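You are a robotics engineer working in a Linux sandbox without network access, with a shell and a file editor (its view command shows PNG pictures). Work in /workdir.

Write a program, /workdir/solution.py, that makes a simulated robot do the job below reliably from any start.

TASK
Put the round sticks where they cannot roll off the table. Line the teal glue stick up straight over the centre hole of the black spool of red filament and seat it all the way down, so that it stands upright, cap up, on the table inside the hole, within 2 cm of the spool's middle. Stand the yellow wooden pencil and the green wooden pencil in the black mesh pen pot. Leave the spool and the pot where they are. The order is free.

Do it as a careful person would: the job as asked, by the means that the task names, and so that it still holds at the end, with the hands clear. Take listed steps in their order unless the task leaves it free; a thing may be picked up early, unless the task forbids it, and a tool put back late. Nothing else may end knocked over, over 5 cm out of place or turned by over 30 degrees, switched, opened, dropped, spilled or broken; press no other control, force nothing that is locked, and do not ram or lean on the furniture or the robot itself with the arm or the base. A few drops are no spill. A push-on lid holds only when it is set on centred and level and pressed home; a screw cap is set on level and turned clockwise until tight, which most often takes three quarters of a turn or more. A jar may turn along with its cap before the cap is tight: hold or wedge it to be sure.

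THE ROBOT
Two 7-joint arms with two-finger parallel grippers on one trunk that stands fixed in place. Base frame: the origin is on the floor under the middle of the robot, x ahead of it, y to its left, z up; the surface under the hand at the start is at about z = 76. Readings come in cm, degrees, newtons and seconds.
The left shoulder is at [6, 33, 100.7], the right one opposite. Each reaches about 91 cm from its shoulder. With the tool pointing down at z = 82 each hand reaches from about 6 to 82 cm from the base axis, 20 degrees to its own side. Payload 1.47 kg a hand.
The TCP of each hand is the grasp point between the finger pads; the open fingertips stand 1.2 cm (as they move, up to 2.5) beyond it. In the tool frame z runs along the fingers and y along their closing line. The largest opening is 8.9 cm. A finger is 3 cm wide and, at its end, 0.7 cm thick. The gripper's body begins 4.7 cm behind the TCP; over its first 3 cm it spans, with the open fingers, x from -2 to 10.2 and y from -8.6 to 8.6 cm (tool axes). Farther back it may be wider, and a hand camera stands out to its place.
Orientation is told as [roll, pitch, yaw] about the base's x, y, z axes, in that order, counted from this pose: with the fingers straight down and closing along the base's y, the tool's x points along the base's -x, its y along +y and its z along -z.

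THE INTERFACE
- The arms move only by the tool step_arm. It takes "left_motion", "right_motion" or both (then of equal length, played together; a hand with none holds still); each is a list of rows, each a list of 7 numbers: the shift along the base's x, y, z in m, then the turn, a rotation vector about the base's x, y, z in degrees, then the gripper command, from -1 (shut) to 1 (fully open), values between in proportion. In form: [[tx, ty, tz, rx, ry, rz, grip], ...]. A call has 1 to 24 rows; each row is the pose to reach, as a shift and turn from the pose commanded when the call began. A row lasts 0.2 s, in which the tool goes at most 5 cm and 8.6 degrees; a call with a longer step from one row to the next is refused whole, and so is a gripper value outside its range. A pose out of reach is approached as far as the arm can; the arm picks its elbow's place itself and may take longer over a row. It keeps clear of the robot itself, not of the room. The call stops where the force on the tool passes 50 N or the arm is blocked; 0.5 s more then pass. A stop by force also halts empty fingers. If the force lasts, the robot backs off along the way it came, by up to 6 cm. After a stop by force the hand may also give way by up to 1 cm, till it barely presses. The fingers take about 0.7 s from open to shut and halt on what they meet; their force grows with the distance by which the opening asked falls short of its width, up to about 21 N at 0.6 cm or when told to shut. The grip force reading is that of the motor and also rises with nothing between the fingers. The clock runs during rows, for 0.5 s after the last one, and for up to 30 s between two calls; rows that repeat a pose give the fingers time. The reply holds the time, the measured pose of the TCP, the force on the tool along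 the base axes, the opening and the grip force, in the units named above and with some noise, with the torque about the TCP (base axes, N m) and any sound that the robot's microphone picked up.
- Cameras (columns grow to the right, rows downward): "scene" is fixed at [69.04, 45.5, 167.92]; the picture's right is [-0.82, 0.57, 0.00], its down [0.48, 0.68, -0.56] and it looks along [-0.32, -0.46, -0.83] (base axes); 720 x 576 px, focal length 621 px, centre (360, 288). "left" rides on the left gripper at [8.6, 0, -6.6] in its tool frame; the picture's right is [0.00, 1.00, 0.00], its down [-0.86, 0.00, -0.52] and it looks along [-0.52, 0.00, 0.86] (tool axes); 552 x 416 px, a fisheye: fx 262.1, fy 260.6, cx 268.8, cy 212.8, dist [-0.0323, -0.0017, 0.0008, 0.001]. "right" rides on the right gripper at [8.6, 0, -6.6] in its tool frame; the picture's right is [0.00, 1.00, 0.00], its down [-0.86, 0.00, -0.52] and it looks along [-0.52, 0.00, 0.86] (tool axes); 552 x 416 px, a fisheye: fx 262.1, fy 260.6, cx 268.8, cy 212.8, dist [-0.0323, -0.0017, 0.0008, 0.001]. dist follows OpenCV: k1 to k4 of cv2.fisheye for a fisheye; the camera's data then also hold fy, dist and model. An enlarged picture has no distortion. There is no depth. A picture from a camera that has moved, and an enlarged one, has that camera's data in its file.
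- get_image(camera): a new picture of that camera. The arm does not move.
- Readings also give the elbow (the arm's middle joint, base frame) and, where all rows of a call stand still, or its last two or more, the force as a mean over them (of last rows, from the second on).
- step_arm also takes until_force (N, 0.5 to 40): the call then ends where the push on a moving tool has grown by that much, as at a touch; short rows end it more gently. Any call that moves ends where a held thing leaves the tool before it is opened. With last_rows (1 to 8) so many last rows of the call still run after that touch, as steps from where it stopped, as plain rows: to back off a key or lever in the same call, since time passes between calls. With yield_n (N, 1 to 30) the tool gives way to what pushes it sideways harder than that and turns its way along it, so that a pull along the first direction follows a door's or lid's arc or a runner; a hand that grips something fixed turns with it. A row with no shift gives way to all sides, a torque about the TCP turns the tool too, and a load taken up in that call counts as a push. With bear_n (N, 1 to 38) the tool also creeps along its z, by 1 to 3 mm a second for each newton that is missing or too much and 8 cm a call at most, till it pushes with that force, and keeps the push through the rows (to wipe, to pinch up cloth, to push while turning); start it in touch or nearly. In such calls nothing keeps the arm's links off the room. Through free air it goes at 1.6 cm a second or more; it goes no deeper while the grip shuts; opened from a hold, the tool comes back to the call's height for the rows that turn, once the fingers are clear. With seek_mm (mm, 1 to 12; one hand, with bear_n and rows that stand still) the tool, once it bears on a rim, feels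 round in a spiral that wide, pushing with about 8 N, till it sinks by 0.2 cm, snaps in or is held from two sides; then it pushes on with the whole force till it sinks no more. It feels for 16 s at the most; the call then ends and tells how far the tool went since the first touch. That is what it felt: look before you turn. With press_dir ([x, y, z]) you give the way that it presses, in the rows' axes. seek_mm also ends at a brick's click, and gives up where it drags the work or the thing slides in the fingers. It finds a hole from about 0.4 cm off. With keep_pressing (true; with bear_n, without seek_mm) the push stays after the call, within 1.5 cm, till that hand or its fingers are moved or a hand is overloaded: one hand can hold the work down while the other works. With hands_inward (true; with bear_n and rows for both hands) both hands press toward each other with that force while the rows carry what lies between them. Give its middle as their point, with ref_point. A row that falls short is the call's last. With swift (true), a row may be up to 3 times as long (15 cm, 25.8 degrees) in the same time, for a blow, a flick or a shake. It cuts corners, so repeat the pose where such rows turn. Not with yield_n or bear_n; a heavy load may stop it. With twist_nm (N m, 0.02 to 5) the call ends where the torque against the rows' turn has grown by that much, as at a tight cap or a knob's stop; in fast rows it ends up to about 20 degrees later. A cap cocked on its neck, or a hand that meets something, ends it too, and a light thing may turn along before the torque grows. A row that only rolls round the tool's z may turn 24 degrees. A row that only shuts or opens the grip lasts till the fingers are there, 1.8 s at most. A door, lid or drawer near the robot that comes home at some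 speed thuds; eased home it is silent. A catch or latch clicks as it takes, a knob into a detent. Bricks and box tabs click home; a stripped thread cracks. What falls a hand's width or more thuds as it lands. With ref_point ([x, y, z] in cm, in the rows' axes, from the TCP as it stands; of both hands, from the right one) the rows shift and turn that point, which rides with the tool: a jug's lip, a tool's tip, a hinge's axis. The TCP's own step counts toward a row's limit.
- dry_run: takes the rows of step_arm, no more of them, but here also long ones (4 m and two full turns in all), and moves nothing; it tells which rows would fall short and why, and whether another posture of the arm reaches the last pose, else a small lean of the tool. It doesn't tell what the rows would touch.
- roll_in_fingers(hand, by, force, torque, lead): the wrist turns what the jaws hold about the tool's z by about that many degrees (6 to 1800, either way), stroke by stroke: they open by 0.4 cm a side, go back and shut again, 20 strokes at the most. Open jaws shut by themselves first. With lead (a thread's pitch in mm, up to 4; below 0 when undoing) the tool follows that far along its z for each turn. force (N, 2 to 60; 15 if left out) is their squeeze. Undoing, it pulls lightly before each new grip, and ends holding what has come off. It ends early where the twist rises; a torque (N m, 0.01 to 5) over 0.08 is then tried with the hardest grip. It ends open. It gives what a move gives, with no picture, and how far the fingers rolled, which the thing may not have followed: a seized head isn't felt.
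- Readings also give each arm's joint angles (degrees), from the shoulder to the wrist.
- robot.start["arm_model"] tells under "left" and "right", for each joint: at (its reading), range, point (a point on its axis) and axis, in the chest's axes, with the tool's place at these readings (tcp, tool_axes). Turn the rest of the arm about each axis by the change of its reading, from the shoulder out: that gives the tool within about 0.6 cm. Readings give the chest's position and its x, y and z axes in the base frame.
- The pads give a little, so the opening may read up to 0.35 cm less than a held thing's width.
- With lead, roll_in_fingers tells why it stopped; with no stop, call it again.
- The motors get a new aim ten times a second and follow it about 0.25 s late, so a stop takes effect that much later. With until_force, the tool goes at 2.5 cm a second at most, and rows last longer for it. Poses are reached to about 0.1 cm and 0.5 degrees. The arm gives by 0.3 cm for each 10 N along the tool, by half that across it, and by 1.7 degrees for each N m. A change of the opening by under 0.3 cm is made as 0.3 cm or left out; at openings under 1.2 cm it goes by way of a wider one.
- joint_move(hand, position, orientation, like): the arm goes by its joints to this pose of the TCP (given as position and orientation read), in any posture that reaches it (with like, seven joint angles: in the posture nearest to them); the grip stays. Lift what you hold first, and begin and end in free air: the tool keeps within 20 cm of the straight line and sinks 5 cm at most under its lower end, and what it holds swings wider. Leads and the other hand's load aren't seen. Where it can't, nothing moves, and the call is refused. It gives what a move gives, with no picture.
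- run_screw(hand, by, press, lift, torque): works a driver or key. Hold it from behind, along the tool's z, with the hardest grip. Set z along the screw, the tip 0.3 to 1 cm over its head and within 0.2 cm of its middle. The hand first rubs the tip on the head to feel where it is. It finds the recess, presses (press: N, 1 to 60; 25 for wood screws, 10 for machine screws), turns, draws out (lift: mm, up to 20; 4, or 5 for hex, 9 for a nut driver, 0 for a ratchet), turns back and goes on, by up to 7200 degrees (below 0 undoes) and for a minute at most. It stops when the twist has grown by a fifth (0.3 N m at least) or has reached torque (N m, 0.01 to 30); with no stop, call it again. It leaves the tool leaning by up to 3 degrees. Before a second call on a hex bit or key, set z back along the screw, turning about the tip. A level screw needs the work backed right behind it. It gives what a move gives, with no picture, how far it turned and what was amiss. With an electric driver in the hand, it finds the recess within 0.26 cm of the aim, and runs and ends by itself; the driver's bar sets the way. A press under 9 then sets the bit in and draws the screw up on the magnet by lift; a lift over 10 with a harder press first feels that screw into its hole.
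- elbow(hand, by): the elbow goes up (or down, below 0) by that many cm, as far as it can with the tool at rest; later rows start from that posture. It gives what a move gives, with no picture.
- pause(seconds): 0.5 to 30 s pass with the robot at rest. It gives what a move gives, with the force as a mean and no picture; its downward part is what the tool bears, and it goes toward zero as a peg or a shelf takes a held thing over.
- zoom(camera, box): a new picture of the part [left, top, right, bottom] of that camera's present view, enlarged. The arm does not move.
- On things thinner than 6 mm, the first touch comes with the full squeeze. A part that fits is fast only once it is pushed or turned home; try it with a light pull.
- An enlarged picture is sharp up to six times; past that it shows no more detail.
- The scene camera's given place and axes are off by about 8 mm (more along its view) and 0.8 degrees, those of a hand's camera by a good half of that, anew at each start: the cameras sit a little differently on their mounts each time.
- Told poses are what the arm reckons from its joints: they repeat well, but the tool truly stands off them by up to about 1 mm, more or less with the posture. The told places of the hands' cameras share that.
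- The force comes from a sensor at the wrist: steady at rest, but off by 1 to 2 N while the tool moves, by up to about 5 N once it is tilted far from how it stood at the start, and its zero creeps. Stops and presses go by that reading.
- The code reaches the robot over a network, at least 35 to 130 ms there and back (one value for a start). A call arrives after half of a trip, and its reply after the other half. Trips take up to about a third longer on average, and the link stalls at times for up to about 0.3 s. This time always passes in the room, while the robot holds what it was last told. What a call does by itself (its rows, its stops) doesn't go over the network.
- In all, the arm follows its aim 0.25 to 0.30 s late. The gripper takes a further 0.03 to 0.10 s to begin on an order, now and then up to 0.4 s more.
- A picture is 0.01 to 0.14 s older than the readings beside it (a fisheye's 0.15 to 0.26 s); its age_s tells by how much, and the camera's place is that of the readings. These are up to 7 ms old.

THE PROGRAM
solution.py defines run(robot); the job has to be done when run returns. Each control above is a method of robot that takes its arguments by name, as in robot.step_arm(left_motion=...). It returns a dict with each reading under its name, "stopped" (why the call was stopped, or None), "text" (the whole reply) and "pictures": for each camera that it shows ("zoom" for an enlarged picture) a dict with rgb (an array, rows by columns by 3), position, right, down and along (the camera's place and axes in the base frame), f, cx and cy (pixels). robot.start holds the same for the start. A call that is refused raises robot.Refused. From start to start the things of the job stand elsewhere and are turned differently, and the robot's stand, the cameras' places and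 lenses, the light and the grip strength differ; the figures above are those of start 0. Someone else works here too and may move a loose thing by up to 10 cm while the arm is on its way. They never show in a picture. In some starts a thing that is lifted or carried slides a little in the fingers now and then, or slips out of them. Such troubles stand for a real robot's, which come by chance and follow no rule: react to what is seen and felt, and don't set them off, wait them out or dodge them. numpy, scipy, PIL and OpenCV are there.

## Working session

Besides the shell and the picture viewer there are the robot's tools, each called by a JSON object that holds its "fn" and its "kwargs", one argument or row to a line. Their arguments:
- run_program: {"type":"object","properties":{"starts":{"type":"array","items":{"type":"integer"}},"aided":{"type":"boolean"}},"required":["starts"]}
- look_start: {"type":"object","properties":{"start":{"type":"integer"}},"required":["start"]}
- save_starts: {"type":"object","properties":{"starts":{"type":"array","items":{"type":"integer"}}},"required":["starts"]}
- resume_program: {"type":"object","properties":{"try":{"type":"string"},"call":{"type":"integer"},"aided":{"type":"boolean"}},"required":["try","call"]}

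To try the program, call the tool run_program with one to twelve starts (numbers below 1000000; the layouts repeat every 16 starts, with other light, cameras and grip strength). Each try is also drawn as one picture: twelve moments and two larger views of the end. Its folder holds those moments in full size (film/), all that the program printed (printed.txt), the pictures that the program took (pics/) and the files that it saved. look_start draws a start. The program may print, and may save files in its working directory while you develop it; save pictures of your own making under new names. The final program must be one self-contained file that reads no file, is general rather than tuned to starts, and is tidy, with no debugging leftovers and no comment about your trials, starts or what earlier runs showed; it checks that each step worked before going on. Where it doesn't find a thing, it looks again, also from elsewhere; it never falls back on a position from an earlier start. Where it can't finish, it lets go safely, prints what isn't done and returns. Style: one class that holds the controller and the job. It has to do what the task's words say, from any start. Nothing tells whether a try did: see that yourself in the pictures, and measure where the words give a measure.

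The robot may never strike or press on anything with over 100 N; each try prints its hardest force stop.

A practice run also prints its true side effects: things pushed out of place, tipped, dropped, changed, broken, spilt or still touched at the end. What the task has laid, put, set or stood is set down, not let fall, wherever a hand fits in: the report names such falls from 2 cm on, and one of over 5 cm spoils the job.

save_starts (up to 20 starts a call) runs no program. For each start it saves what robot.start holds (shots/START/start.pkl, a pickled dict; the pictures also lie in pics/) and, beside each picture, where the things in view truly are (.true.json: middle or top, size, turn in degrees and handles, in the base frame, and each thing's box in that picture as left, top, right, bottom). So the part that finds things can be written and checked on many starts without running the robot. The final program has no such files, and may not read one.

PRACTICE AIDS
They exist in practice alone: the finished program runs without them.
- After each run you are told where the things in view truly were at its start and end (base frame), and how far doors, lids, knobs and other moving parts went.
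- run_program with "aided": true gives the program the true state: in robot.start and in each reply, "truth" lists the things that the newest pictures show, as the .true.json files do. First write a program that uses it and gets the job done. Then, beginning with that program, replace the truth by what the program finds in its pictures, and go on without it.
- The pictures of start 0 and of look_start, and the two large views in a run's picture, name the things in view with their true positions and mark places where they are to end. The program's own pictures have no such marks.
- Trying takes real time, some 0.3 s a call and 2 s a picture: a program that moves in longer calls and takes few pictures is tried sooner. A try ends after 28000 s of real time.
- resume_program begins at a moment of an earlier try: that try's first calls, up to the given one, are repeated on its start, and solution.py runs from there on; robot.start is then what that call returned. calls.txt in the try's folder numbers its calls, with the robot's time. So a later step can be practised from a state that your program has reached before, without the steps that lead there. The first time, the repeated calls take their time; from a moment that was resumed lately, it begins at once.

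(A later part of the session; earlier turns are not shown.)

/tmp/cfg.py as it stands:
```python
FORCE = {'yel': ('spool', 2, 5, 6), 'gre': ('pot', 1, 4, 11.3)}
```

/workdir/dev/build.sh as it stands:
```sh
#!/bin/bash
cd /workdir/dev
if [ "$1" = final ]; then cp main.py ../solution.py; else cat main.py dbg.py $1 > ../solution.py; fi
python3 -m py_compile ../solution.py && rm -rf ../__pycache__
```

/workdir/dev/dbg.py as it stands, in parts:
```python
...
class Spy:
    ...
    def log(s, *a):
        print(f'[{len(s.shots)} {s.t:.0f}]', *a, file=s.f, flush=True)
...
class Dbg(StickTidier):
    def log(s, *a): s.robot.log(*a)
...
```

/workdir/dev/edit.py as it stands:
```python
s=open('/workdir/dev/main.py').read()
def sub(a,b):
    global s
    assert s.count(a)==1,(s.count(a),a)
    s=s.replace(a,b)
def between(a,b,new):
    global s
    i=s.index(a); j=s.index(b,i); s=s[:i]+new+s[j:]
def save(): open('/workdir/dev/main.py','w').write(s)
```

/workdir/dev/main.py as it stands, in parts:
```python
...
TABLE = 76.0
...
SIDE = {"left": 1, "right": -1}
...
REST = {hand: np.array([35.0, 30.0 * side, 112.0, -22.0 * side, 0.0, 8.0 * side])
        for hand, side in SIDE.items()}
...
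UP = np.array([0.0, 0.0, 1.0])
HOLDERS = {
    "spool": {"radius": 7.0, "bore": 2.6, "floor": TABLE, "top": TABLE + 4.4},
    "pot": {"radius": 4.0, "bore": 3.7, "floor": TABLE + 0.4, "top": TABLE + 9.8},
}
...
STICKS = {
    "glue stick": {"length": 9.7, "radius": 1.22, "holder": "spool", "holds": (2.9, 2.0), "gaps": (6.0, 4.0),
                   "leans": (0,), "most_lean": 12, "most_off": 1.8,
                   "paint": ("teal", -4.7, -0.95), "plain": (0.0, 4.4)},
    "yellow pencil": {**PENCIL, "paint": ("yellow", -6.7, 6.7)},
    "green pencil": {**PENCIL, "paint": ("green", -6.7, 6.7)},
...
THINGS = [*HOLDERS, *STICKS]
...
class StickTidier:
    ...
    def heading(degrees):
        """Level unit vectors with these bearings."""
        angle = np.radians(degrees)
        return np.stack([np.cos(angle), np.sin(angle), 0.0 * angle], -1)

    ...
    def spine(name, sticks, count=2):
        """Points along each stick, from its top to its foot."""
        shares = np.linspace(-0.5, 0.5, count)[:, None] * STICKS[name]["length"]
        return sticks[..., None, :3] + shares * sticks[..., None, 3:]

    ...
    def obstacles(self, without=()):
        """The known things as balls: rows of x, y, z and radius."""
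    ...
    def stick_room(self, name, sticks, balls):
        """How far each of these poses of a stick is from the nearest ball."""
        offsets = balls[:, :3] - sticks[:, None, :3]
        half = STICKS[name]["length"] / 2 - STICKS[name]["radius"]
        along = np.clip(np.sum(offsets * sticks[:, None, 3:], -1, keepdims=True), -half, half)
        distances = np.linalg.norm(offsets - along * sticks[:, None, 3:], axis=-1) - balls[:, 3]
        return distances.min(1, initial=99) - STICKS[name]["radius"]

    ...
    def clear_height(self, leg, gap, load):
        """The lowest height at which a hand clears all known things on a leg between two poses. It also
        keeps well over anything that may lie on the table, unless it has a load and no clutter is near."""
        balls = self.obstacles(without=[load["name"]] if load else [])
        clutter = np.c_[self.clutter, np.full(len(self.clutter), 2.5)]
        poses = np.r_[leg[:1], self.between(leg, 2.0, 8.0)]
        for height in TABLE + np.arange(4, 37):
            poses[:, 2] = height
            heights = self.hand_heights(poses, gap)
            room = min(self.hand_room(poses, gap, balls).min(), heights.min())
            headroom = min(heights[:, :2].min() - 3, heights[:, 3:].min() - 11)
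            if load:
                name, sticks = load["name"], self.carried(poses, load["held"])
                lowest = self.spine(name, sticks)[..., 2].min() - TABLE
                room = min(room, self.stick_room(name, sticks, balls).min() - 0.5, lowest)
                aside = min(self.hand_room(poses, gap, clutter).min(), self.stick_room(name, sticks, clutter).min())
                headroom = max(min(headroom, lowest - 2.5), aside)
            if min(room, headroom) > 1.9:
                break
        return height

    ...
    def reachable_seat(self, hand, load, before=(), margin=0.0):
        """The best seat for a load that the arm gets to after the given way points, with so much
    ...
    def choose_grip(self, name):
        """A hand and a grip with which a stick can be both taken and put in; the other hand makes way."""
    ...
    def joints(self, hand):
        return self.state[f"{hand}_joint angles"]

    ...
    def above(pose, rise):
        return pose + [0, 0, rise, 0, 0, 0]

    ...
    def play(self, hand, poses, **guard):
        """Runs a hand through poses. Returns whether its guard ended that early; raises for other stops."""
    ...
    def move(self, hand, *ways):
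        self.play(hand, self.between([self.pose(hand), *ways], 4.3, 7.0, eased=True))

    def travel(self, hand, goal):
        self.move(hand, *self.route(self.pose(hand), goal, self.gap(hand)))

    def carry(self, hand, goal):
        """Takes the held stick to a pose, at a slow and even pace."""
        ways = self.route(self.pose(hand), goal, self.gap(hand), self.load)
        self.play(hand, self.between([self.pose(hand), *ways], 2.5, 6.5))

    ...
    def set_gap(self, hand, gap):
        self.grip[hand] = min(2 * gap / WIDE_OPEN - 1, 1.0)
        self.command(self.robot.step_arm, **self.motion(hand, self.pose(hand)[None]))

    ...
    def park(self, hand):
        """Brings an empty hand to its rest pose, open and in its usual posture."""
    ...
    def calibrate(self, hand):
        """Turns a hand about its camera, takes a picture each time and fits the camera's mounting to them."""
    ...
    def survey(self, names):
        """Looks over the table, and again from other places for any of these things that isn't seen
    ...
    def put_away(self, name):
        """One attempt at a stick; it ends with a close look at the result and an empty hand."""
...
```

```bash
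cd /workdir/dev; cat > e_tmp.py <<'EOF'
from edit import *
sub('''self.stick_room(name, sticks, balls).min() - 0.5, lowest)''','''self.stick_room(name, sticks, balls).min() - 1.5, lowest)''')
save()
EOF
python3 e_tmp.py
cat > phantom.py <<'EOF'


# ---------------- planner test: imagined sticks, real moves
class Phantom(Dbg):
    def imagine(s, name, home):
        rng = s.rng
        for _ in range(500):
            spec = STICKS[name]; anchor = home if rng.random() < .6 else s.places[spec['holder']]
            p = anchor[:3] + s.heading(rng.uniform(0, 360)) * 17 * np.sqrt(rng.random()); p[2] = TABLE + spec['radius']
            st = np.r_[p, s.heading(rng.uniform(0, 360))]
            if name == 'glue stick' and rng.random() < .3: st = np.r_[p[:2], TABLE + 4.85, -UP]
            pts = s.spine(name, st, 9)
            if pts[:, 0].min() < 29 or pts[:, 0].max() > 76: continue
            if any(np.linalg.norm((pts - s.places[h])[:, :2], axis=1).min() < HOLDERS[h]['radius'] + spec['radius'] for h in HOLDERS): continue
            if s.stick_room(name, st[None], s.obstacles([name]))[0] < 0: continue
            if s.stick_room(name, st[None], np.c_[s.clutter, 0 * s.clutter[:, 0]])[0] < .5: continue
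            return st
    def do_job(s):
        s.rng = np.random.default_rng()
        for hand in SIDE: s.park(hand)
        for hand in SIDE: s.calibrate(hand)
        s.survey(THINGS); homes = dict(s.places)
        s.put_away('glue stick'); s.survey(['glue stick']); real = dict(s.places)
        for i in range(N):
            name = list(STICKS)[i % 3]; s.places = dict(real); s.failed_poses = []
            st = s.places[name] = s.imagine(name, homes[name]); notes = []
            for attempt in range(4):
                try:
                    hand, grip = s.choose_grip(name)
                except RuntimeError as e:
                    notes.append('nogrip'); continue
                stage = 'pick'
                try:
                    pose = grip['pose']; s.travel(hand, s.above(pose, 12)); s.set_gap(hand, grip['gap'])
                    if s.play(hand, s.between([s.pose(hand), s.above(pose, 1.2)], 1, 2), until_force=3): raise RuntimeError('touch')
                    s.load = {'name': name, 'held': grip['held'], 'from': pose, 'joints': s.joints(hand)}
                    s.move(hand, s.above(pose, 2)); stage = 'seat'
                    seat = s.reachable_seat(hand, s.load)
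                    if seat is None:
                        s.failed_poses.append(pose); raise RuntimeError('none')
                    stage = 'carry'; s.carry(hand, seat['over']); stage = 'down'
                    if 'pencil' in name:
                        s.move(hand, seat['pose']); stage = 'back'; s.move(hand, seat['back'])
                    notes.append(f"ok {hand[0]} p{pose[4]:.0f} c{grip['cost']:.0f}")
                    break
                except RuntimeError as e:
                    notes.append(f'{stage}-{hand[0]}-p{pose[4]:.0f}-y{pose[5]:.0f}:{str(e)[-26:]}')
                finally:
                    s.load = None; s.park(hand)
            s.log('PHANTOM', name[:3], list(np.round(st, 2)), notes)
            for hand in SIDE:
                if np.abs(s.pose(hand) - REST[hand]).max() > 2: s.park(hand)
Dbg = Phantom
EOF
echo "N = 15" > /tmp/cfg.py; ./build.sh "phantom.py /tmp/cfg.py"
```

```text
(no output)
```

{"fn": "run_program", "kwargs": {
  "starts": [0,1,2,3,4,5,6,7],
  "aided": true
}}

```text
start 0: the program ran to its end; ended at 726 s after 315 calls; force stops 0; side effects: none; picture: runs/024_start0/film.png
truly, at the start (base frame, cm): glue stick middle [39.6, 13.2, 80.8], turned 163.0 degrees; table near end top [55.0, -2.0, 76.0], turned -90.0 degrees; pencil middle [48.1, 29.0, 76.4], turned -6.0 degrees; pen pot middle [57.3, -23.2, 80.9], turned -143.0 degrees; pencil middle [54.5, -40.1, 76.4], turned -42.0 degrees; filament spool middle [56.5, 7.6, 78.2], turned -90.0 degrees
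truly, at the end (base frame, cm): glue stick middle [56.6, 7.9, 80.8], turned 167.0 degrees; table near end top [55.0, -2.0, 76.0], turned -90.0 degrees; pencil middle [47.3, 23.1, 76.4], turned -8.0 degrees; pen pot middle [57.3, -23.2, 80.9], turned -143.0 degrees; pencil middle [54.5, -40.1, 76.4], turned -42.0 degrees
truly, parts that move: parts scale tare button slides from 0 (shut) to 2 (open) mm: -0 at the start, -0 to -0 on the way, -0 at the end; printer switch turns from -12 (shut) to 12 (open) degrees: -12 at the start, -12 to -12 on the way, -12 at the end; print key slides from 0 (shut) to 2 (open) mm: -0 at the start, -0 to -0 on the way, -0 at the end; bed carriage slides from 0 (shut) to 130 (open) mm: 0 at the start, 0 to 0 on the way, 0 at the end; printer stop key slides from 0 (shut) to 2 (open) mm: -0 at the start, -0 to -0 on the way, -0 at the end; print head slides from -60 (shut) to 60 (open) mm: 0 at the start, 0 to 0 on the way, 0 at the end; filament dryer switch turns from -12 (shut) to 12 (open) degrees: -12 at the start, -12 to -12 on the way, -12 at the end; filament dryer lid turns from 0 (shut) to 105 (open) degrees: -0 at the start, -0 to -0 on the way, -0 at the end

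start 1: the program ran to its end; ended at 736 s after 356 calls; force stops 0; side effects: none; picture: runs/024_start1/film.png
truly, at the start (base frame, cm): glue stick middle [36.0, 42.4, 80.8], turned -55.0 degrees; table near end top [50.0, 3.0, 76.0], turned -90.0 degrees; pencil middle [38.6, 16.1, 76.4], turned 20.0 degrees; pen pot middle [36.7, -6.4, 80.9], turned 36.0 degrees; pencil middle [44.3, -46.4, 76.4], turned -18.0 degrees; parts scale tare button middle [59.4, 33.5, 77.9], slid to -0.0 (shut 0.0, open 0.2); filament spool middle [62.1, 15.3, 78.2], turned -90.0 degrees; parts scale middle [68.0, 39.0, 76.9], turned -90.0 degrees
truly, at the end (base frame, cm): glue stick middle [62.0, 15.5, 80.8], turned -46.0 degrees; table near end top [50.0, 3.0, 76.0], turned -90.0 degrees; pencil middle [38.6, 16.1, 76.4], turned 20.0 degrees; pen pot middle [36.7, -6.4, 80.9], turned 36.0 degrees; pencil middle [44.3, -46.4, 76.4], turned -18.0 degrees; parts scale tare button middle [59.4, 33.5, 77.9], slid to -0.0 (shut 0.0, open 0.2)
truly, parts that move: parts scale tare button slides from 0 (shut) to 2 (open) mm: -0 at the start, -0 to -0 on the way, -0 at the end; bed carriage slides from 0 (shut) to 130 (open) mm: 0 at the start, 0 to 0 on the way, 0 at the end; print key slides from 0 (shut) to 2 (open) mm: -0 at the start, -0 to -0 on the way, -0 at the end; printer stop key slides from 0 (shut) to 2 (open) mm: -0 at the start, -0 to -0 on the way, -0 at the end; print head slides from -60 (shut) to 60 (open) mm: 0 at the start, 0 to 0 on the way, 0 at the end; printer switch turns from -12 (shut) to 12 (open) degrees: -12 at the start, -12 to -12 on the way, -12 at the end; front left charger contact slides from 0 (shut) to 3 (open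) mm: -0 at the start, -0 to -0 on the way, -0 at the end; rear left charger contact slides from 0 (shut) to 3 (open) mm: -0 at the start, -0 to -0 on the way, -0 at the end

start 2: the program ran to its end; ended at 776 s after 362 calls; force stops 0; side effects: none; picture: runs/024_start2/film.png
truly, at the start (base frame, cm): glue stick middle [57.5, 51.2, 80.8], turned -62.0 degrees; table near end top [55.0, 3.0, 76.0], turned -90.0 degrees; pencil middle [43.1, -0.6, 76.4], turned -173.0 degrees; pen pot middle [45.0, 15.0, 80.9], turned -45.0 degrees; pencil middle [54.2, -35.4, 76.4], turned -70.0 degrees; filament spool middle [53.3, 34.9, 78.2], turned -90.0 degrees; parts scale tare button middle [64.4, 33.5, 77.9], slid to -0.0 (shut 0.0, open 0.2)
truly, at the end (base frame, cm): glue stick middle [53.2, 35.1, 80.8], turned -59.0 degrees; table near end top [55.0, 3.0, 76.0], turned -90.0 degrees; pencil middle [43.1, -0.6, 76.4], turned -173.0 degrees; pen pot middle [45.0, 15.0, 80.9], turned -45.0 degrees; pencil middle [54.2, -35.4, 76.4], turned -70.0 degrees; filament spool middle [53.3, 34.9, 78.2], turned -90.0 degrees
truly, parts that move: parts scale tare button slides from 0 (shut) to 2 (open) mm: -0 at the start, -0 to -0 on the way, -0 at the end; servo tester knob turns from -80 (shut) to 80 (open) degrees: -0 at the start, -0 to -0 on the way, -0 at the end; front left charger contact slides from 0 (shut) to 3 (open) mm: -0 at the start, -0 to -0 on the way, -0 at the end; rear left charger contact slides from 0 (shut) to 3 (open) mm: -0 at the start, -0 to -0 on the way, -0 at the end; servo tester switch turns from -12 (shut) to 12 (open) degrees: -12 at the start, -12 to -12 on the way, -12 at the end; servo horn turns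 from -88 (shut) to 88 (open) degrees: -0 at the start, -0 to -0 on the way, -0 at the end; front right charger contact slides from 0 (shut) to 3 (open) mm: -0 at the start, -0 to -0 on the way, -0 at the end; rear right charger contact slides from 0 (shut) to 3 (open) mm: -0 at the start, -0 to -0 on the way, -0 at the end

start 3: the program ran to its end; ended at 648 s after 301 calls; force stops 0; side effects: none; picture: runs/024_start3/film.png
truly, at the start (base frame, cm): glue stick middle [47.7, 34.9, 80.8], turned -105.0 degrees; table near end top [50.0, 8.0, 76.0], turned -90.0 degrees; pencil middle [42.3, 17.4, 76.4], turned -164.0 degrees; pen pot middle [47.5, -21.0, 80.9], turned 6.0 degrees; pencil middle [37.2, -0.9, 76.4], turned 32.0 degrees; parts scale tare button middle [59.4, 38.5, 77.9], slid to -0.0 (shut 0.0, open 0.2); filament spool middle [58.9, 12.4, 78.2], turned -90.0 degrees; sanding block middle [64.0, -17.0, 77.5], turned -90.0 degrees; printed bearing block middle [65.0, -1.0, 77.1], turned -90.0 degrees
truly, at the end (base frame, cm): glue stick middle [59.0, 12.4, 80.8], turned -109.0 degrees; table near end top [50.0, 8.0, 76.0], turned -90.0 degrees; pencil middle [42.3, 17.4, 76.4], turned -164.0 degrees; pen pot middle [47.5, -21.0, 80.9], turned 6.0 degrees; pencil middle [37.2, -0.9, 76.4], turned 32.0 degrees; parts scale tare button middle [59.4, 38.5, 77.9], slid to -0.0 (shut 0.0, open 0.2)
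truly, parts that move: parts scale tare button slides from 0 (shut) to 2 (open) mm: -0 at the start, -0 to -0 on the way, -0 at the end; printer switch turns from -12 (shut) to 12 (open) degrees: -12 at the start, -12 to -12 on the way, -12 at the end; front left charger contact slides from 0 (shut) to 3 (open) mm: -0 at the start, -0 to -0 on the way, -0 at the end; rear left charger contact slides from 0 (shut) to 3 (open) mm: -0 at the start, -0 to -0 on the way, -0 at the end; bed carriage slides from 0 (shut) to 130 (open) mm: 0 at the start, 0 to 0 on the way, 0 at the end; printer stop key slides from 0 (shut) to 2 (open) mm: -0 at the start, -0 to -0 on the way, -0 at the end; print head slides from -60 (shut) to 60 (open) mm: 0 at the start, 0 to 0 on the way, 0 at the end; printer gantry slides from 0 (shut) to 135 (open) mm: 0 at the start, 0 to 0 on the way, 0 at the end

start 4: the program ran to its end; ended at 824 s after 358 calls; force stops 0; side effects: none; picture: runs/024_start4/film.png
truly, at the start (base frame, cm): glue stick middle [55.5, 36.6, 80.8], turned -62.0 degrees; table near end top [60.0, -2.0, 76.0], turned -90.0 degrees; pencil middle [49.8, -2.5, 76.4], turned 97.0 degrees; pen pot middle [61.3, 9.1, 80.9], turned -111.0 degrees; pencil middle [61.0, -47.4, 76.4], turned 28.0 degrees; filament spool middle [57.0, 25.4, 78.2], turned -90.0 degrees
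truly, at the end (base frame, cm): glue stick middle [57.0, 25.1, 80.8], turned -65.0 degrees; table near end top [60.0, -2.0, 76.0], turned -90.0 degrees; pencil middle [49.8, -2.5, 76.4], turned 97.0 degrees; pen pot middle [61.3, 9.1, 80.9], turned -111.0 degrees; pencil middle [61.0, -47.4, 76.4], turned 28.0 degrees; filament spool middle [57.0, 25.4, 78.2], turned -90.0 degrees
truly, parts that move: parts scale tare button slides from 0 (shut) to 2 (open) mm: -0 at the start, -0 to -0 on the way, -0 at the end; printer switch turns from -12 (shut) to 12 (open) degrees: -12 at the start, -12 to -12 on the way, -12 at the end; front left charger contact slides from 0 (shut) to 3 (open) mm: -0 at the start, -0 to -0 on the way, -0 at the end; servo tester switch turns from -12 (shut) to 12 (open) degrees: -12 at the start, -12 to -12 on the way, -12 at the end; servo horn turns from -88 (shut) to 88 (open) degrees: -0 at the start, -0 to -0 on the way, -0 at the end; front right charger contact slides from 0 (shut) to 3 (open) mm: -0 at the start, -0 to -0 on the way, -0 at the end; rear left charger contact slides from 0 (shut) to 3 (open) mm: -0 at the start, -0 to -0 on the way, -0 at the end; servo tester knob turns from -80 (shut) to 80 (open) degrees: -0 at the start, -0 to -0 on the way, -0 at the end

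start 5: the program ran to its end; ended at 645 s after 292 calls; force stops 0; side effects: none; picture: runs/024_start5/film.png
truly, at the start (base frame, cm): glue stick middle [44.7, 2.2, 80.8], turned -171.0 degrees; table near end top [50.0, -2.0, 76.0], turned -90.0 degrees; pencil middle [36.8, 7.7, 76.4], turned -93.0 degrees; pen pot middle [52.0, -27.9, 80.9], turned 101.0 degrees; pencil middle [41.4, -35.3, 76.4], turned 60.0 degrees
truly, at the end (base frame, cm): glue stick middle [54.6, 5.2, 80.8], turned -153.0 degrees; table near end top [50.0, -2.0, 76.0], turned -90.0 degrees; pencil middle [36.8, 7.7, 76.4], turned -93.0 degrees; pen pot middle [52.0, -27.9, 80.9], turned 101.0 degrees; pencil middle [41.6, -27.6, 76.4], turned 61.0 degrees; parts scale tare button middle [59.4, 28.5, 77.9], slid to -0.0 (shut 0.0, open 0.2)
truly, parts that move: parts scale tare button slides from 0 (shut) to 2 (open) mm: -0 at the start, -0 to -0 on the way, -0 at the end; printer switch turns from -12 (shut) to 12 (open) degrees: -12 at the start, -12 to -12 on the way, -12 at the end; print key slides from 0 (shut) to 2 (open) mm: -0 at the start, -0 to -0 on the way, -0 at the end; printer stop key slides from 0 (shut) to 2 (open) mm: -0 at the start, -0 to -0 on the way, -0 at the end; bed carriage slides from 0 (shut) to 130 (open) mm: 0 at the start, 0 to 0 on the way, 0 at the end; print head slides from -60 (shut) to 60 (open) mm: 0 at the start, 0 to 0 on the way, 0 at the end; front left charger contact slides from 0 (shut) to 3 (open) mm: -0 at the start, -0 to -0 on the way, -0 at the end; printer gantry slides from 0 (shut) to 135 (open) mm: 0 at the start, 0 to 0 on the way, 0 at the end

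start 6: the program ran to its end; ended at 683 s after 318 calls; force stops 0; side effects: none; picture: runs/024_start6/film.png
truly, at the start (base frame, cm): glue stick middle [46.4, 20.3, 80.8], turned -149.0 degrees; table near end top [60.0, -2.0, 76.0], turned -90.0 degrees; pencil middle [46.7, -7.4, 76.4], turned -76.0 degrees; pen pot middle [60.9, -20.4, 80.9], turned -46.0 degrees; pencil middle [70.1, -39.9, 76.4], turned 143.0 degrees; filament spool middle [64.6, 8.6, 78.2], turned -90.0 degrees
truly, at the end (base frame, cm): glue stick middle [64.8, 8.5, 80.8], turned -154.0 degrees; table near end top [60.0, -2.0, 76.0], turned -90.0 degrees; pencil middle [46.7, -7.4, 76.4], turned -76.0 degrees; pen pot middle [60.9, -20.4, 80.9], turned -46.0 degrees; pencil middle [70.1, -39.9, 76.4], turned 143.0 degrees
truly, parts that move: parts scale tare button slides from 0 (shut) to 2 (open) mm: -0 at the start, -0 to -0 on the way, -0 at the end; printer switch turns from -12 (shut) to 12 (open) degrees: -12 at the start, -12 to -12 on the way, -12 at the end; bed carriage slides from 0 (shut) to 130 (open) mm: 0 at the start, 0 to 0 on the way, 0 at the end; print key slides from 0 (shut) to 2 (open) mm: -0 at the start, -0 to -0 on the way, -0 at the end; printer stop key slides from 0 (shut) to 2 (open) mm: -0 at the start, -0 to -0 on the way, -0 at the end; print head slides from -60 (shut) to 60 (open) mm: 0 at the start, 0 to 0 on the way, 0 at the end; front left charger contact slides from 0 (shut) to 3 (open) mm: -0 at the start, -0 to -0 on the way, -0 at the end; printer gantry slides from 0 (shut) to 135 (open) mm: 0 at the start, 0 to 0 on the way, 0 at the end

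start 7: the program ran to its end; ended at 704 s after 317 calls; force stops 0; side effects: none; picture: runs/024_start7/film.png
truly, at the start (base frame, cm): glue stick middle [52.7, 36.1, 80.8], turned 100.0 degrees; table near end top [55.0, 8.0, 76.0], turned -90.0 degrees; pencil middle [60.7, 29.2, 76.4], turned 9.0 degrees; pen pot middle [44.6, 0.2, 80.9], turned 131.0 degrees; pencil middle [55.6, -35.6, 76.4], turned -156.0 degrees
truly, at the end (base frame, cm): glue stick middle [64.2, 19.0, 80.8], turned 103.0 degrees; table near end top [55.0, 8.0, 76.0], turned -90.0 degrees; pencil middle [60.7, 29.2, 76.4], turned 9.0 degrees; pen pot middle [49.4, -2.1, 80.9], turned 131.0 degrees; pencil middle [55.6, -35.6, 76.4], turned -156.0 degrees
truly, parts that move: parts scale tare button slides from 0 (shut) to 2 (open) mm: -0 at the start, -0 to -0 on the way, -0 at the end; printer switch turns from -12 (shut) to 12 (open) degrees: -12 at the start, -12 to -12 on the way, -12 at the end; front left charger contact slides from 0 (shut) to 3 (open) mm: -0 at the start, -0 to -0 on the way, -0 at the end; rear left charger contact slides from 0 (shut) to 3 (open) mm: -0 at the start, -0 to -0 on the way, -0 at the end; front right charger contact slides from 0 (shut) to 3 (open) mm: -0 at the start, -0 to -0 on the way, -0 at the end; bed carriage slides from 0 (shut) to 130 (open) mm: 0 at the start, 0 to 0 on the way, 0 at the end; print head slides from -60 (shut) to 60 (open) mm: 0 at the start, 0 to 0 on the way, 0 at the end; print key slides from 0 (shut) to 2 (open) mm: -0 at the start, -0 to -0 on the way, -0 at the end
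```

```bash
cd /workdir/dev; grep -h PHANTOM ../runs/024*/log.txt | head -150
```

```text
[24 112] PHANTOM glu [np.float64(30.3), np.float64(15.32), np.float64(80.85), np.float64(-0.0), np.float64(-0.0), np.float64(-1.0)] ['ok l p0 c3']
[24 156] PHANTOM yel [np.float64(45.09), np.float64(25.51), np.float64(76.38), np.float64(0.34), np.float64(-0.94), np.float64(0.0)] ['ok l p0 c0']
[24 194] PHANTOM gre [np.float64(50.86), np.float64(-29.26), np.float64(76.38), np.float64(-0.99), np.float64(0.11), np.float64(0.0)] ['ok r p0 c3']
[24 219] PHANTOM glu [np.float64(51.46), np.float64(-8.17), np.float64(80.85), np.float64(-0.0), np.float64(-0.0), np.float64(-1.0)] ['ok l p0 c4']
[24 257] PHANTOM yel [np.float64(62.12), np.float64(-8.44), np.float64(76.38), np.float64(0.6), np.float64(-0.8), np.float64(0.0)] ['ok r p0 c3']
[24 290] PHANTOM gre [np.float64(45.73), np.float64(-12.77), np.float64(76.38), np.float64(0.69), np.float64(-0.72), np.float64(0.0)] ['ok r p0 c1']
[24 319] PHANTOM glu [np.float64(34.46), np.float64(5.66), np.float64(77.22), np.float64(0.9), np.float64(0.43), np.float64(0.0)] ['ok l p-20 c7']
[24 371] PHANTOM yel [np.float64(62.31), np.float64(-34.38), np.float64(76.38), np.float64(0.1), np.float64(-1.0), np.float64(0.0)] ['ok r p0 c1']
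[24 418] PHANTOM gre [np.float64(43.12), np.float64(-46.09), np.float64(76.38), np.float64(-0.99), np.float64(0.14), np.float64(0.0)] ['ok r p0 c0']
[24 460] PHANTOM glu [np.float64(49.92), np.float64(22.91), np.float64(77.22), np.float64(-0.99), np.float64(-0.12), np.float64(0.0)] ['ok l p-20 c9']
[24 506] PHANTOM yel [np.float64(51.92), np.float64(-24.09), np.float64(76.38), np.float64(0.06), np.float64(1.0), np.float64(0.0)] ['ok r p-20 c4']
[24 562] PHANTOM gre [np.float64(47.13), np.float64(-32.17), np.float64(76.38), np.float64(0.73), np.float64(0.68), np.float64(0.0)] ['ok r p0 c1']
[24 610] PHANTOM glu [np.float64(44.69), np.float64(9.64), np.float64(77.22), np.float64(-0.23), np.float64(-0.97), np.float64(0.0)] ['ok l p-20 c10']
[24 670] PHANTOM yel [np.float64(41.23), np.float64(40.39), np.float64(76.38), np.float64(1.0), np.float64(-0.08), np.float64(0.0)] ['ok l p0 c2']
[24 726] PHANTOM gre [np.float64(66.51), np.float64(-44.17), np.float64(76.38), np.float64(0.58), np.float64(0.82), np.float64(0.0)] ['ok r p0 c2']
[24 133] PHANTOM glu [np.float64(71.58), np.float64(21.9), np.float64(77.22), np.float64(-0.39), np.float64(0.92), np.float64(0.0)] ['nogrip', 'nogrip', 'nogrip', 'nogrip']
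[24 176] PHANTOM yel [np.float64(45.58), np.float64(11.99), np.float64(76.38), np.float64(-0.92), np.float64(0.4), np.float64(0.0)] ['ok l p0 c1']
[24 222] PHANTOM gre [np.float64(46.03), np.float64(6.95), np.float64(76.38), np.float64(-0.98), np.float64(0.21), np.float64(0.0)] ['ok l p0 c1']
[24 271] PHANTOM glu [np.float64(46.99), np.float64(53.4), np.float64(77.22), np.float64(-0.74), np.float64(-0.67), np.float64(0.0)] ['ok l p-20 c6']
[24 303] PHANTOM yel [np.float64(44.24), np.float64(29.13), np.float64(76.38), np.float64(-0.98), np.float64(-0.22), np.float64(0.0)] ['ok l p0 c1']
[24 352] PHANTOM gre [np.float64(45.02), np.float64(-10.67), np.float64(76.38), np.float64(-0.06), np.float64(1.0), np.float64(0.0)] ['ok r p0 c3']
[24 402] PHANTOM glu [np.float64(48.98), np.float64(10.68), np.float64(77.22), np.float64(0.32), np.float64(-0.95), np.float64(0.0)] ['ok l p-20 c8']
[24 435] PHANTOM yel [np.float64(49.59), np.float64(7.99), np.float64(76.38), np.float64(0.84), np.float64(-0.54), np.float64(0.0)] ['ok r p0 c2']
[24 482] PHANTOM gre [np.float64(52.55), np.float64(-53.99), np.float64(76.38), np.float64(0.94), np.float64(0.34), np.float64(0.0)] ['ok r p0 c1']
[24 521] PHANTOM glu [np.float64(43.0), np.float64(39.74), np.float64(77.22), np.float64(-1.0), np.float64(-0.03), np.float64(0.0)] ['ok l p-20 c6']
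[24 566] PHANTOM yel [np.float64(35.53), np.float64(-20.25), np.float64(76.38), np.float64(0.03), np.float64(-1.0), np.float64(0.0)] ['ok r p0 c2']
[24 612] PHANTOM gre [np.float64(46.82), np.float64(-57.93), np.float64(76.38), np.float64(0.93), np.float64(-0.38), np.float64(0.0)] ['ok r p0 c0']
[24 663] PHANTOM glu [np.float64(47.18), np.float64(40.59), np.float64(77.22), np.float64(0.55), np.float64(-0.84), np.float64(0.0)] ['ok l p-20 c6']
[24 706] PHANTOM yel [np.float64(49.35), np.float64(-5.05), np.float64(76.38), np.float64(0.96), np.float64(-0.26), np.float64(0.0)] ['ok r p0 c2']
[24 736] PHANTOM gre [np.float64(48.36), np.float64(-0.41), np.float64(76.38), np.float64(-0.64), np.float64(0.77), np.float64(0.0)] ['ok r p0 c2']
[26 120] PHANTOM glu [np.float64(45.38), np.float64(50.62), np.float64(80.85), np.float64(-0.0), np.float64(-0.0), np.float64(-1.0)] ['ok l p0 c1']
[26 163] PHANTOM yel [np.float64(43.0), np.float64(-16.16), np.float64(76.38), np.float64(0.68), np.float64(0.73), np.float64(0.0)] ['ok r p0 c0']
[26 208] PHANTOM gre [np.float64(49.97), np.float64(28.0), np.float64(76.38), np.float64(-0.9), np.float64(0.43), np.float64(0.0)] ['ok l p0 c7']
[26 232] PHANTOM glu [np.float64(43.67), np.float64(46.96), np.float64(80.85), np.float64(-0.0), np.float64(-0.0), np.float64(-1.0)] ['ok l p0 c1']
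[26 273] PHANTOM yel [np.float64(37.64), np.float64(3.02), np.float64(76.38), np.float64(0.79), np.float64(0.61), np.float64(0.0)] ['ok l p0 c2']
[26 329] PHANTOM gre [np.float64(60.27), np.float64(-29.89), np.float64(76.38), np.float64(0.25), np.float64(0.97), np.float64(0.0)] ['ok r p0 c1']
[26 373] PHANTOM glu [np.float64(39.0), np.float64(39.3), np.float64(77.22), np.float64(0.07), np.float64(-1.0), np.float64(0.0)] ['ok l p-20 c7']
[26 415] PHANTOM yel [np.float64(59.0), np.float64(2.3), np.float64(76.38), np.float64(0.93), np.float64(0.38), np.float64(0.0)] ['ok l p0 c3']
[26 457] PHANTOM gre [np.float64(53.38), np.float64(-51.81), np.float64(76.38), np.float64(0.23), np.float64(0.97), np.float64(0.0)] ['ok r p0 c-0']
[26 557] PHANTOM glu [np.float64(61.89), np.float64(61.67), np.float64(77.22), np.float64(-0.32), np.float64(-0.95), np.float64(0.0)] ['nogrip', 'nogrip', 'nogrip', 'ok l p-20 c21']
[26 616] PHANTOM yel [np.float64(58.76), np.float64(-2.58), np.float64(76.38), np.float64(0.78), np.float64(0.63), np.float64(0.0)] ['ok r p0 c3']
[26 662] PHANTOM gre [np.float64(55.33), np.float64(-28.62), np.float64(76.38), np.float64(0.93), np.float64(0.37), np.float64(0.0)] ['ok r p0 c1']
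[26 688] PHANTOM glu [np.float64(43.99), np.float64(23.93), np.float64(80.85), np.float64(-0.0), np.float64(-0.0), np.float64(-1.0)] ['ok l p0 c2']
[26 730] PHANTOM yel [np.float64(51.37), np.float64(9.57), np.float64(76.38), np.float64(0.14), np.float64(-0.99), np.float64(0.0)] ['ok l p0 c2']
[26 773] PHANTOM gre [np.float64(46.52), np.float64(-40.13), np.float64(76.38), np.float64(0.85), np.float64(0.52), np.float64(0.0)] ['ok r p0 c-0']
[24 128] PHANTOM glu [np.float64(71.49), np.float64(7.07), np.float64(80.85), np.float64(-0.0), np.float64(-0.0), np.float64(-1.0)] ['ok l p20 c7']
[24 165] PHANTOM yel [np.float64(47.05), np.float64(20.21), np.float64(76.38), np.float64(-0.93), np.float64(-0.36), np.float64(0.0)] ['ok l p0 c1']
[24 203] PHANTOM gre [np.float64(49.23), np.float64(-2.35), np.float64(76.38), np.float64(0.11), np.float64(0.99), np.float64(0.0)] ['ok r p0 c2']
[24 232] PHANTOM glu [np.float64(37.07), np.float64(44.97), np.float64(77.22), np.float64(0.93), np.float64(0.37), np.float64(0.0)] ['ok l p-20 c9']
[24 277] PHANTOM yel [np.float64(37.72), np.float64(24.14), np.float64(76.38), np.float64(0.94), np.float64(-0.34), np.float64(0.0)] ['ok l p0 c0']
[24 316] PHANTOM gre [np.float64(40.42), np.float64(0.31), np.float64(76.38), np.float64(-0.9), np.float64(-0.44), np.float64(0.0)] ['ok l p0 c1']
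[24 341] PHANTOM glu [np.float64(55.97), np.float64(28.44), np.float64(80.85), np.float64(-0.0), np.float64(-0.0), np.float64(-1.0)] ['ok l p0 c2']
[24 383] PHANTOM yel [np.float64(40.52), np.float64(-33.14), np.float64(76.38), np.float64(-0.93), np.float64(0.37), np.float64(0.0)] ['ok r p0 c1']
[24 419] PHANTOM gre [np.float64(41.74), np.float64(6.94), np.float64(76.38), np.float64(0.72), np.float64(0.69), np.float64(0.0)] ['ok l p0 c1']
[24 447] PHANTOM glu [np.float64(34.81), np.float64(38.31), np.float64(80.85), np.float64(-0.0), np.float64(-0.0), np.float64(-1.0)] ['ok l p0 c3']
[24 497] PHANTOM yel [np.float64(38.13), np.float64(-20.42), np.float64(76.38), np.float64(-0.51), np.float64(-0.86), np.float64(0.0)] ['ok r p0 c3']
[24 532] PHANTOM gre [np.float64(40.71), np.float64(7.61), np.float64(76.38), np.float64(-0.27), np.float64(-0.96), np.float64(0.0)] ['ok l p0 c1']
[24 559] PHANTOM glu [np.float64(32.76), np.float64(32.54), np.float64(80.85), np.float64(-0.0), np.float64(-0.0), np.float64(-1.0)] ['ok l p0 c3']
[24 613] PHANTOM yel [np.float64(44.3), np.float64(16.49), np.float64(76.38), np.float64(-0.25), np.float64(0.97), np.float64(0.0)] ['ok l p0 c1']
[24 648] PHANTOM gre [np.float64(43.34), np.float64(-10.38), np.float64(76.38), np.float64(-0.9), np.float64(0.43), np.float64(0.0)] ['ok r p0 c2']
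[32 146] PHANTOM glu [np.float64(55.67), np.float64(47.47), np.float64(80.85), np.float64(-0.0), np.float64(-0.0), np.float64(-1.0)] ['ok l p0 c1']
[32 185] PHANTOM yel [np.float64(47.32), np.float64(8.33), np.float64(76.38), np.float64(-0.15), np.float64(0.99), np.float64(0.0)] ['ok l p0 c1']
[32 220] PHANTOM gre [np.float64(50.84), np.float64(-38.61), np.float64(76.38), np.float64(0.59), np.float64(-0.81), np.float64(0.0)] ['ok r p0 c0']
[32 253] PHANTOM glu [np.float64(53.74), np.float64(46.73), np.float64(77.22), np.float64(-0.25), np.float64(0.97), np.float64(0.0)] ['ok l p-20 c9']
[32 296] PHANTOM yel [np.float64(42.61), np.float64(-2.44), np.float64(76.38), np.float64(-0.92), np.float64(-0.4), np.float64(0.0)] ['ok l p0 c1']
[32 341] PHANTOM gre [np.float64(56.23), np.float64(-56.37), np.float64(76.38), np.float64(-1.0), np.float64(-0.01), np.float64(0.0)] ['ok r p0 c0']
[32 389] PHANTOM glu [np.float64(54.48), np.float64(50.19), np.float64(77.22), np.float64(0.81), np.float64(-0.59), np.float64(0.0)] ['ok l p-20 c6']
[32 426] PHANTOM yel [np.float64(61.7), np.float64(-4.86), np.float64(76.38), np.float64(-0.86), np.float64(0.5), np.float64(0.0)] ['ok r p0 c3']
[32 464] PHANTOM gre [np.float64(52.43), np.float64(-40.9), np.float64(76.38), np.float64(0.41), np.float64(-0.91), np.float64(0.0)] ['ok r p0 c0']
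[32 513] PHANTOM glu [np.float64(64.44), np.float64(44.59), np.float64(77.22), np.float64(-0.77), np.float64(-0.64), np.float64(0.0)] ['ok l p-20 c12']
[32 668] PHANTOM yel [np.float64(66.89), np.float64(20.04), np.float64(76.38), np.float64(-0.0), np.float64(1.0), np.float64(0.0)] ['pick-l-p0-y270:touch', 'pick-l-p0-y270:touch', 'pick-l-p0-y270:touch', 'pick-l-p0-y270:touch']
[32 707] PHANTOM gre [np.float64(47.25), np.float64(-54.41), np.float64(76.38), np.float64(-0.23), np.float64(-0.97), np.float64(0.0)] ['ok r p0 c-0']
[32 749] PHANTOM glu [np.float64(54.73), np.float64(36.02), np.float64(77.22), np.float64(-0.86), np.float64(-0.5), np.float64(0.0)] ['ok l p-20 c10']
[32 784] PHANTOM yel [np.float64(61.39), np.float64(-1.33), np.float64(76.38), np.float64(0.86), np.float64(0.52), np.float64(0.0)] ['ok l p0 c3']
[32 824] PHANTOM gre [np.float64(57.54), np.float64(14.27), np.float64(76.38), np.float64(-0.96), np.float64(-0.27), np.float64(0.0)] ['ok l p-20 c4']
[24 119] PHANTOM glu [np.float64(67.67), np.float64(-1.33), np.float64(80.85), np.float64(-0.0), np.float64(-0.0), np.float64(-1.0)] ['ok r p20 c7']
[24 171] PHANTOM yel [np.float64(44.0), np.float64(21.17), np.float64(76.38), np.float64(-0.32), np.float64(0.95), np.float64(0.0)] ['ok l p0 c0']
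[24 206] PHANTOM gre [np.float64(42.53), np.float64(-34.98), np.float64(76.38), np.float64(0.94), np.float64(-0.33), np.float64(0.0)] ['ok r p0 c2']
[24 258] PHANTOM glu [np.float64(45.84), np.float64(-12.67), np.float64(77.22), np.float64(0.79), np.float64(0.61), np.float64(0.0)] ['ok r p-20 c8']
[24 300] PHANTOM yel [np.float64(41.1), np.float64(5.2), np.float64(76.38), np.float64(-0.38), np.float64(-0.92), np.float64(0.0)] ['ok l p0 c1']
[24 339] PHANTOM gre [np.float64(42.81), np.float64(-48.34), np.float64(76.38), np.float64(-0.95), np.float64(-0.32), np.float64(0.0)] ['ok r p0 c1']
[24 368] PHANTOM glu [np.float64(59.47), np.float64(-5.44), np.float64(80.85), np.float64(-0.0), np.float64(-0.0), np.float64(-1.0)] ['ok l p0 c5']
[24 419] PHANTOM yel [np.float64(59.74), np.float64(-38.2), np.float64(76.38), np.float64(-0.51), np.float64(0.86), np.float64(0.0)] ['ok r p0 c2']
[24 462] PHANTOM gre [np.float64(44.93), np.float64(-38.89), np.float64(76.38), np.float64(-0.89), np.float64(0.46), np.float64(0.0)] ['ok r p0 c1']
[24 462] PHANTOM glu [np.float64(60.74), np.float64(-3.85), np.float64(77.22), np.float64(0.99), np.float64(0.17), np.float64(0.0)] ['nogrip', 'nogrip', 'nogrip', 'nogrip']
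[24 502] PHANTOM yel [np.float64(38.97), np.float64(-20.42), np.float64(76.38), np.float64(-0.9), np.float64(-0.43), np.float64(0.0)] ['ok r p0 c1']
[24 553] PHANTOM gre [np.float64(51.48), np.float64(-43.21), np.float64(76.38), np.float64(-0.4), np.float64(-0.92), np.float64(0.0)] ['ok r p0 c1']
[24 575] PHANTOM glu [np.float64(38.84), np.float64(-0.12), np.float64(80.85), np.float64(-0.0), np.float64(-0.0), np.float64(-1.0)] ['ok l p0 c3']
[24 612] PHANTOM yel [np.float64(52.06), np.float64(-21.74), np.float64(76.38), np.float64(-1.0), np.float64(0.06), np.float64(0.0)] ['ok r p0 c6']
[24 645] PHANTOM gre [np.float64(39.69), np.float64(-21.33), np.float64(76.38), np.float64(-0.72), np.float64(0.69), np.float64(0.0)] ['ok r p0 c1']
[24 116] PHANTOM glu [np.float64(40.54), np.float64(30.3), np.float64(77.22), np.float64(0.99), np.float64(0.14), np.float64(0.0)] ['ok l p-20 c8']
[24 150] PHANTOM yel [np.float64(62.38), np.float64(-9.68), np.float64(76.38), np.float64(-0.98), np.float64(0.18), np.float64(0.0)] ['ok r p0 c3']
[24 183] PHANTOM gre [np.float64(51.28), np.float64(-13.27), np.float64(76.38), np.float64(0.31), np.float64(-0.95), np.float64(0.0)] ['ok r p0 c5']
[24 225] PHANTOM glu [np.float64(52.54), np.float64(19.26), np.float64(77.22), np.float64(-0.66), np.float64(-0.75), np.float64(0.0)] ['ok l p-20 c6']
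[24 258] PHANTOM yel [np.float64(54.72), np.float64(-10.26), np.float64(76.38), np.float64(0.86), np.float64(-0.5), np.float64(0.0)] ['ok r p0 c1']
[24 291] PHANTOM gre [np.float64(71.95), np.float64(-43.75), np.float64(76.38), np.float64(-0.01), np.float64(-1.0), np.float64(0.0)] ['ok r p0 c3']
[24 323] PHANTOM glu [np.float64(71.87), np.float64(-4.19), np.float64(80.85), np.float64(-0.0), np.float64(-0.0), np.float64(-1.0)] ['ok l p20 c8']
[24 358] PHANTOM yel [np.float64(42.38), np.float64(-19.97), np.float64(76.38), np.float64(0.3), np.float64(0.95), np.float64(0.0)] ['ok r p0 c1']
[24 390] PHANTOM gre [np.float64(52.4), np.float64(-19.74), np.float64(76.38), np.float64(-0.27), np.float64(0.96), np.float64(0.0)] ['ok r p0 c5']
[24 431] PHANTOM glu [np.float64(46.04), np.float64(20.8), np.float64(77.22), np.float64(-0.97), np.float64(-0.24), np.float64(0.0)] ['ok l p-20 c6']
[24 464] PHANTOM yel [np.float64(40.21), np.float64(-4.67), np.float64(76.38), np.float64(-0.15), np.float64(-0.99), np.float64(0.0)] ['ok r p0 c1']
[24 498] PHANTOM gre [np.float64(46.91), np.float64(-29.97), np.float64(76.38), np.float64(0.24), np.float64(0.97), np.float64(0.0)] ['ok r p0 c1']
[24 498] PHANTOM glu [np.float64(70.23), np.float64(-1.1), np.float64(77.22), np.float64(1.0), np.float64(-0.04), np.float64(0.0)] ['nogrip', 'nogrip', 'nogrip', 'nogrip']
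[24 538] PHANTOM yel [np.float64(36.98), np.float64(-0.19), np.float64(76.38), np.float64(-0.26), np.float64(0.97), np.float64(0.0)] ['ok l p0 c1']
[24 683] PHANTOM gre [np.float64(65.08), np.float64(-31.73), np.float64(76.38), np.float64(0.85), np.float64(-0.53), np.float64(0.0)] ['pick-r-p0-y-212:touch', 'pick-r-p0-y-212:touch', 'pick-r-p0-y-212:touch', 'ok r p0 c4']
[24 88] PHANTOM glu [np.float64(69.8), np.float64(27.23), np.float64(77.22), np.float64(1.0), np.float64(0.01), np.float64(0.0)] ['nogrip', 'nogrip', 'nogrip', 'nogrip']
[24 122] PHANTOM yel [np.float64(48.14), np.float64(36.8), np.float64(76.38), np.float64(-1.0), np.float64(-0.0), np.float64(0.0)] ['ok l p0 c2']
[24 155] PHANTOM gre [np.float64(54.32), np.float64(-29.77), np.float64(76.38), np.float64(-0.63), np.float64(-0.78), np.float64(0.0)] ['ok r p0 c1']
[24 180] PHANTOM glu [np.float64(42.44), np.float64(45.86), np.float64(80.85), np.float64(-0.0), np.float64(-0.0), np.float64(-1.0)] ['ok l p0 c3']
[24 210] PHANTOM yel [np.float64(40.17), np.float64(-15.78), np.float64(76.38), np.float64(-0.54), np.float64(0.84), np.float64(0.0)] ['ok r p0 c1']
[24 366] PHANTOM gre [np.float64(69.39), np.float64(-31.8), np.float64(76.38), np.float64(-0.19), np.float64(-0.98), np.float64(0.0)] ['pick-r-p0-y-281:touch', 'pick-r-p0-y-281:touch', 'pick-r-p0-y-281:touch', 'pick-r-p0-y-281:touch']
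[24 419] PHANTOM glu [np.float64(45.44), np.float64(47.97), np.float64(77.22), np.float64(0.99), np.float64(-0.17), np.float64(0.0)] ['ok l p-20 c7']
[24 453] PHANTOM yel [np.float64(40.96), np.float64(10.88), np.float64(76.38), np.float64(-0.64), np.float64(0.77), np.float64(0.0)] ['ok r p0 c2']
[24 506] PHANTOM gre [np.float64(53.46), np.float64(2.9), np.float64(76.38), np.float64(0.05), np.float64(1.0), np.float64(0.0)] ['ok l p0 c3']
[24 544] PHANTOM glu [np.float64(55.01), np.float64(32.43), np.float64(77.22), np.float64(-0.97), np.float64(0.24), np.float64(0.0)] ['ok l p-20 c12']
[24 573] PHANTOM yel [np.float64(41.3), np.float64(-12.21), np.float64(76.38), np.float64(-0.87), np.float64(0.49), np.float64(0.0)] ['ok r p0 c1']
[24 608] PHANTOM gre [np.float64(39.28), np.float64(13.68), np.float64(76.38), np.float64(-0.63), np.float64(0.78), np.float64(0.0)] ['ok r p0 c2']
[24 642] PHANTOM glu [np.float64(75.47), np.float64(14.15), np.float64(80.85), np.float64(-0.0), np.float64(-0.0), np.float64(-1.0)] ['ok l p20 c7']
[24 673] PHANTOM yel [np.float64(33.24), np.float64(10.02), np.float64(76.38), np.float64(0.4), np.float64(0.91), np.float64(0.0)] ['ok l p0 c1']
[24 704] PHANTOM gre [np.float64(53.16), np.float64(-24.43), np.float64(76.38), np.float64(0.23), np.float64(-0.97), np.float64(0.0)] ['ok r p0 c1']
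```

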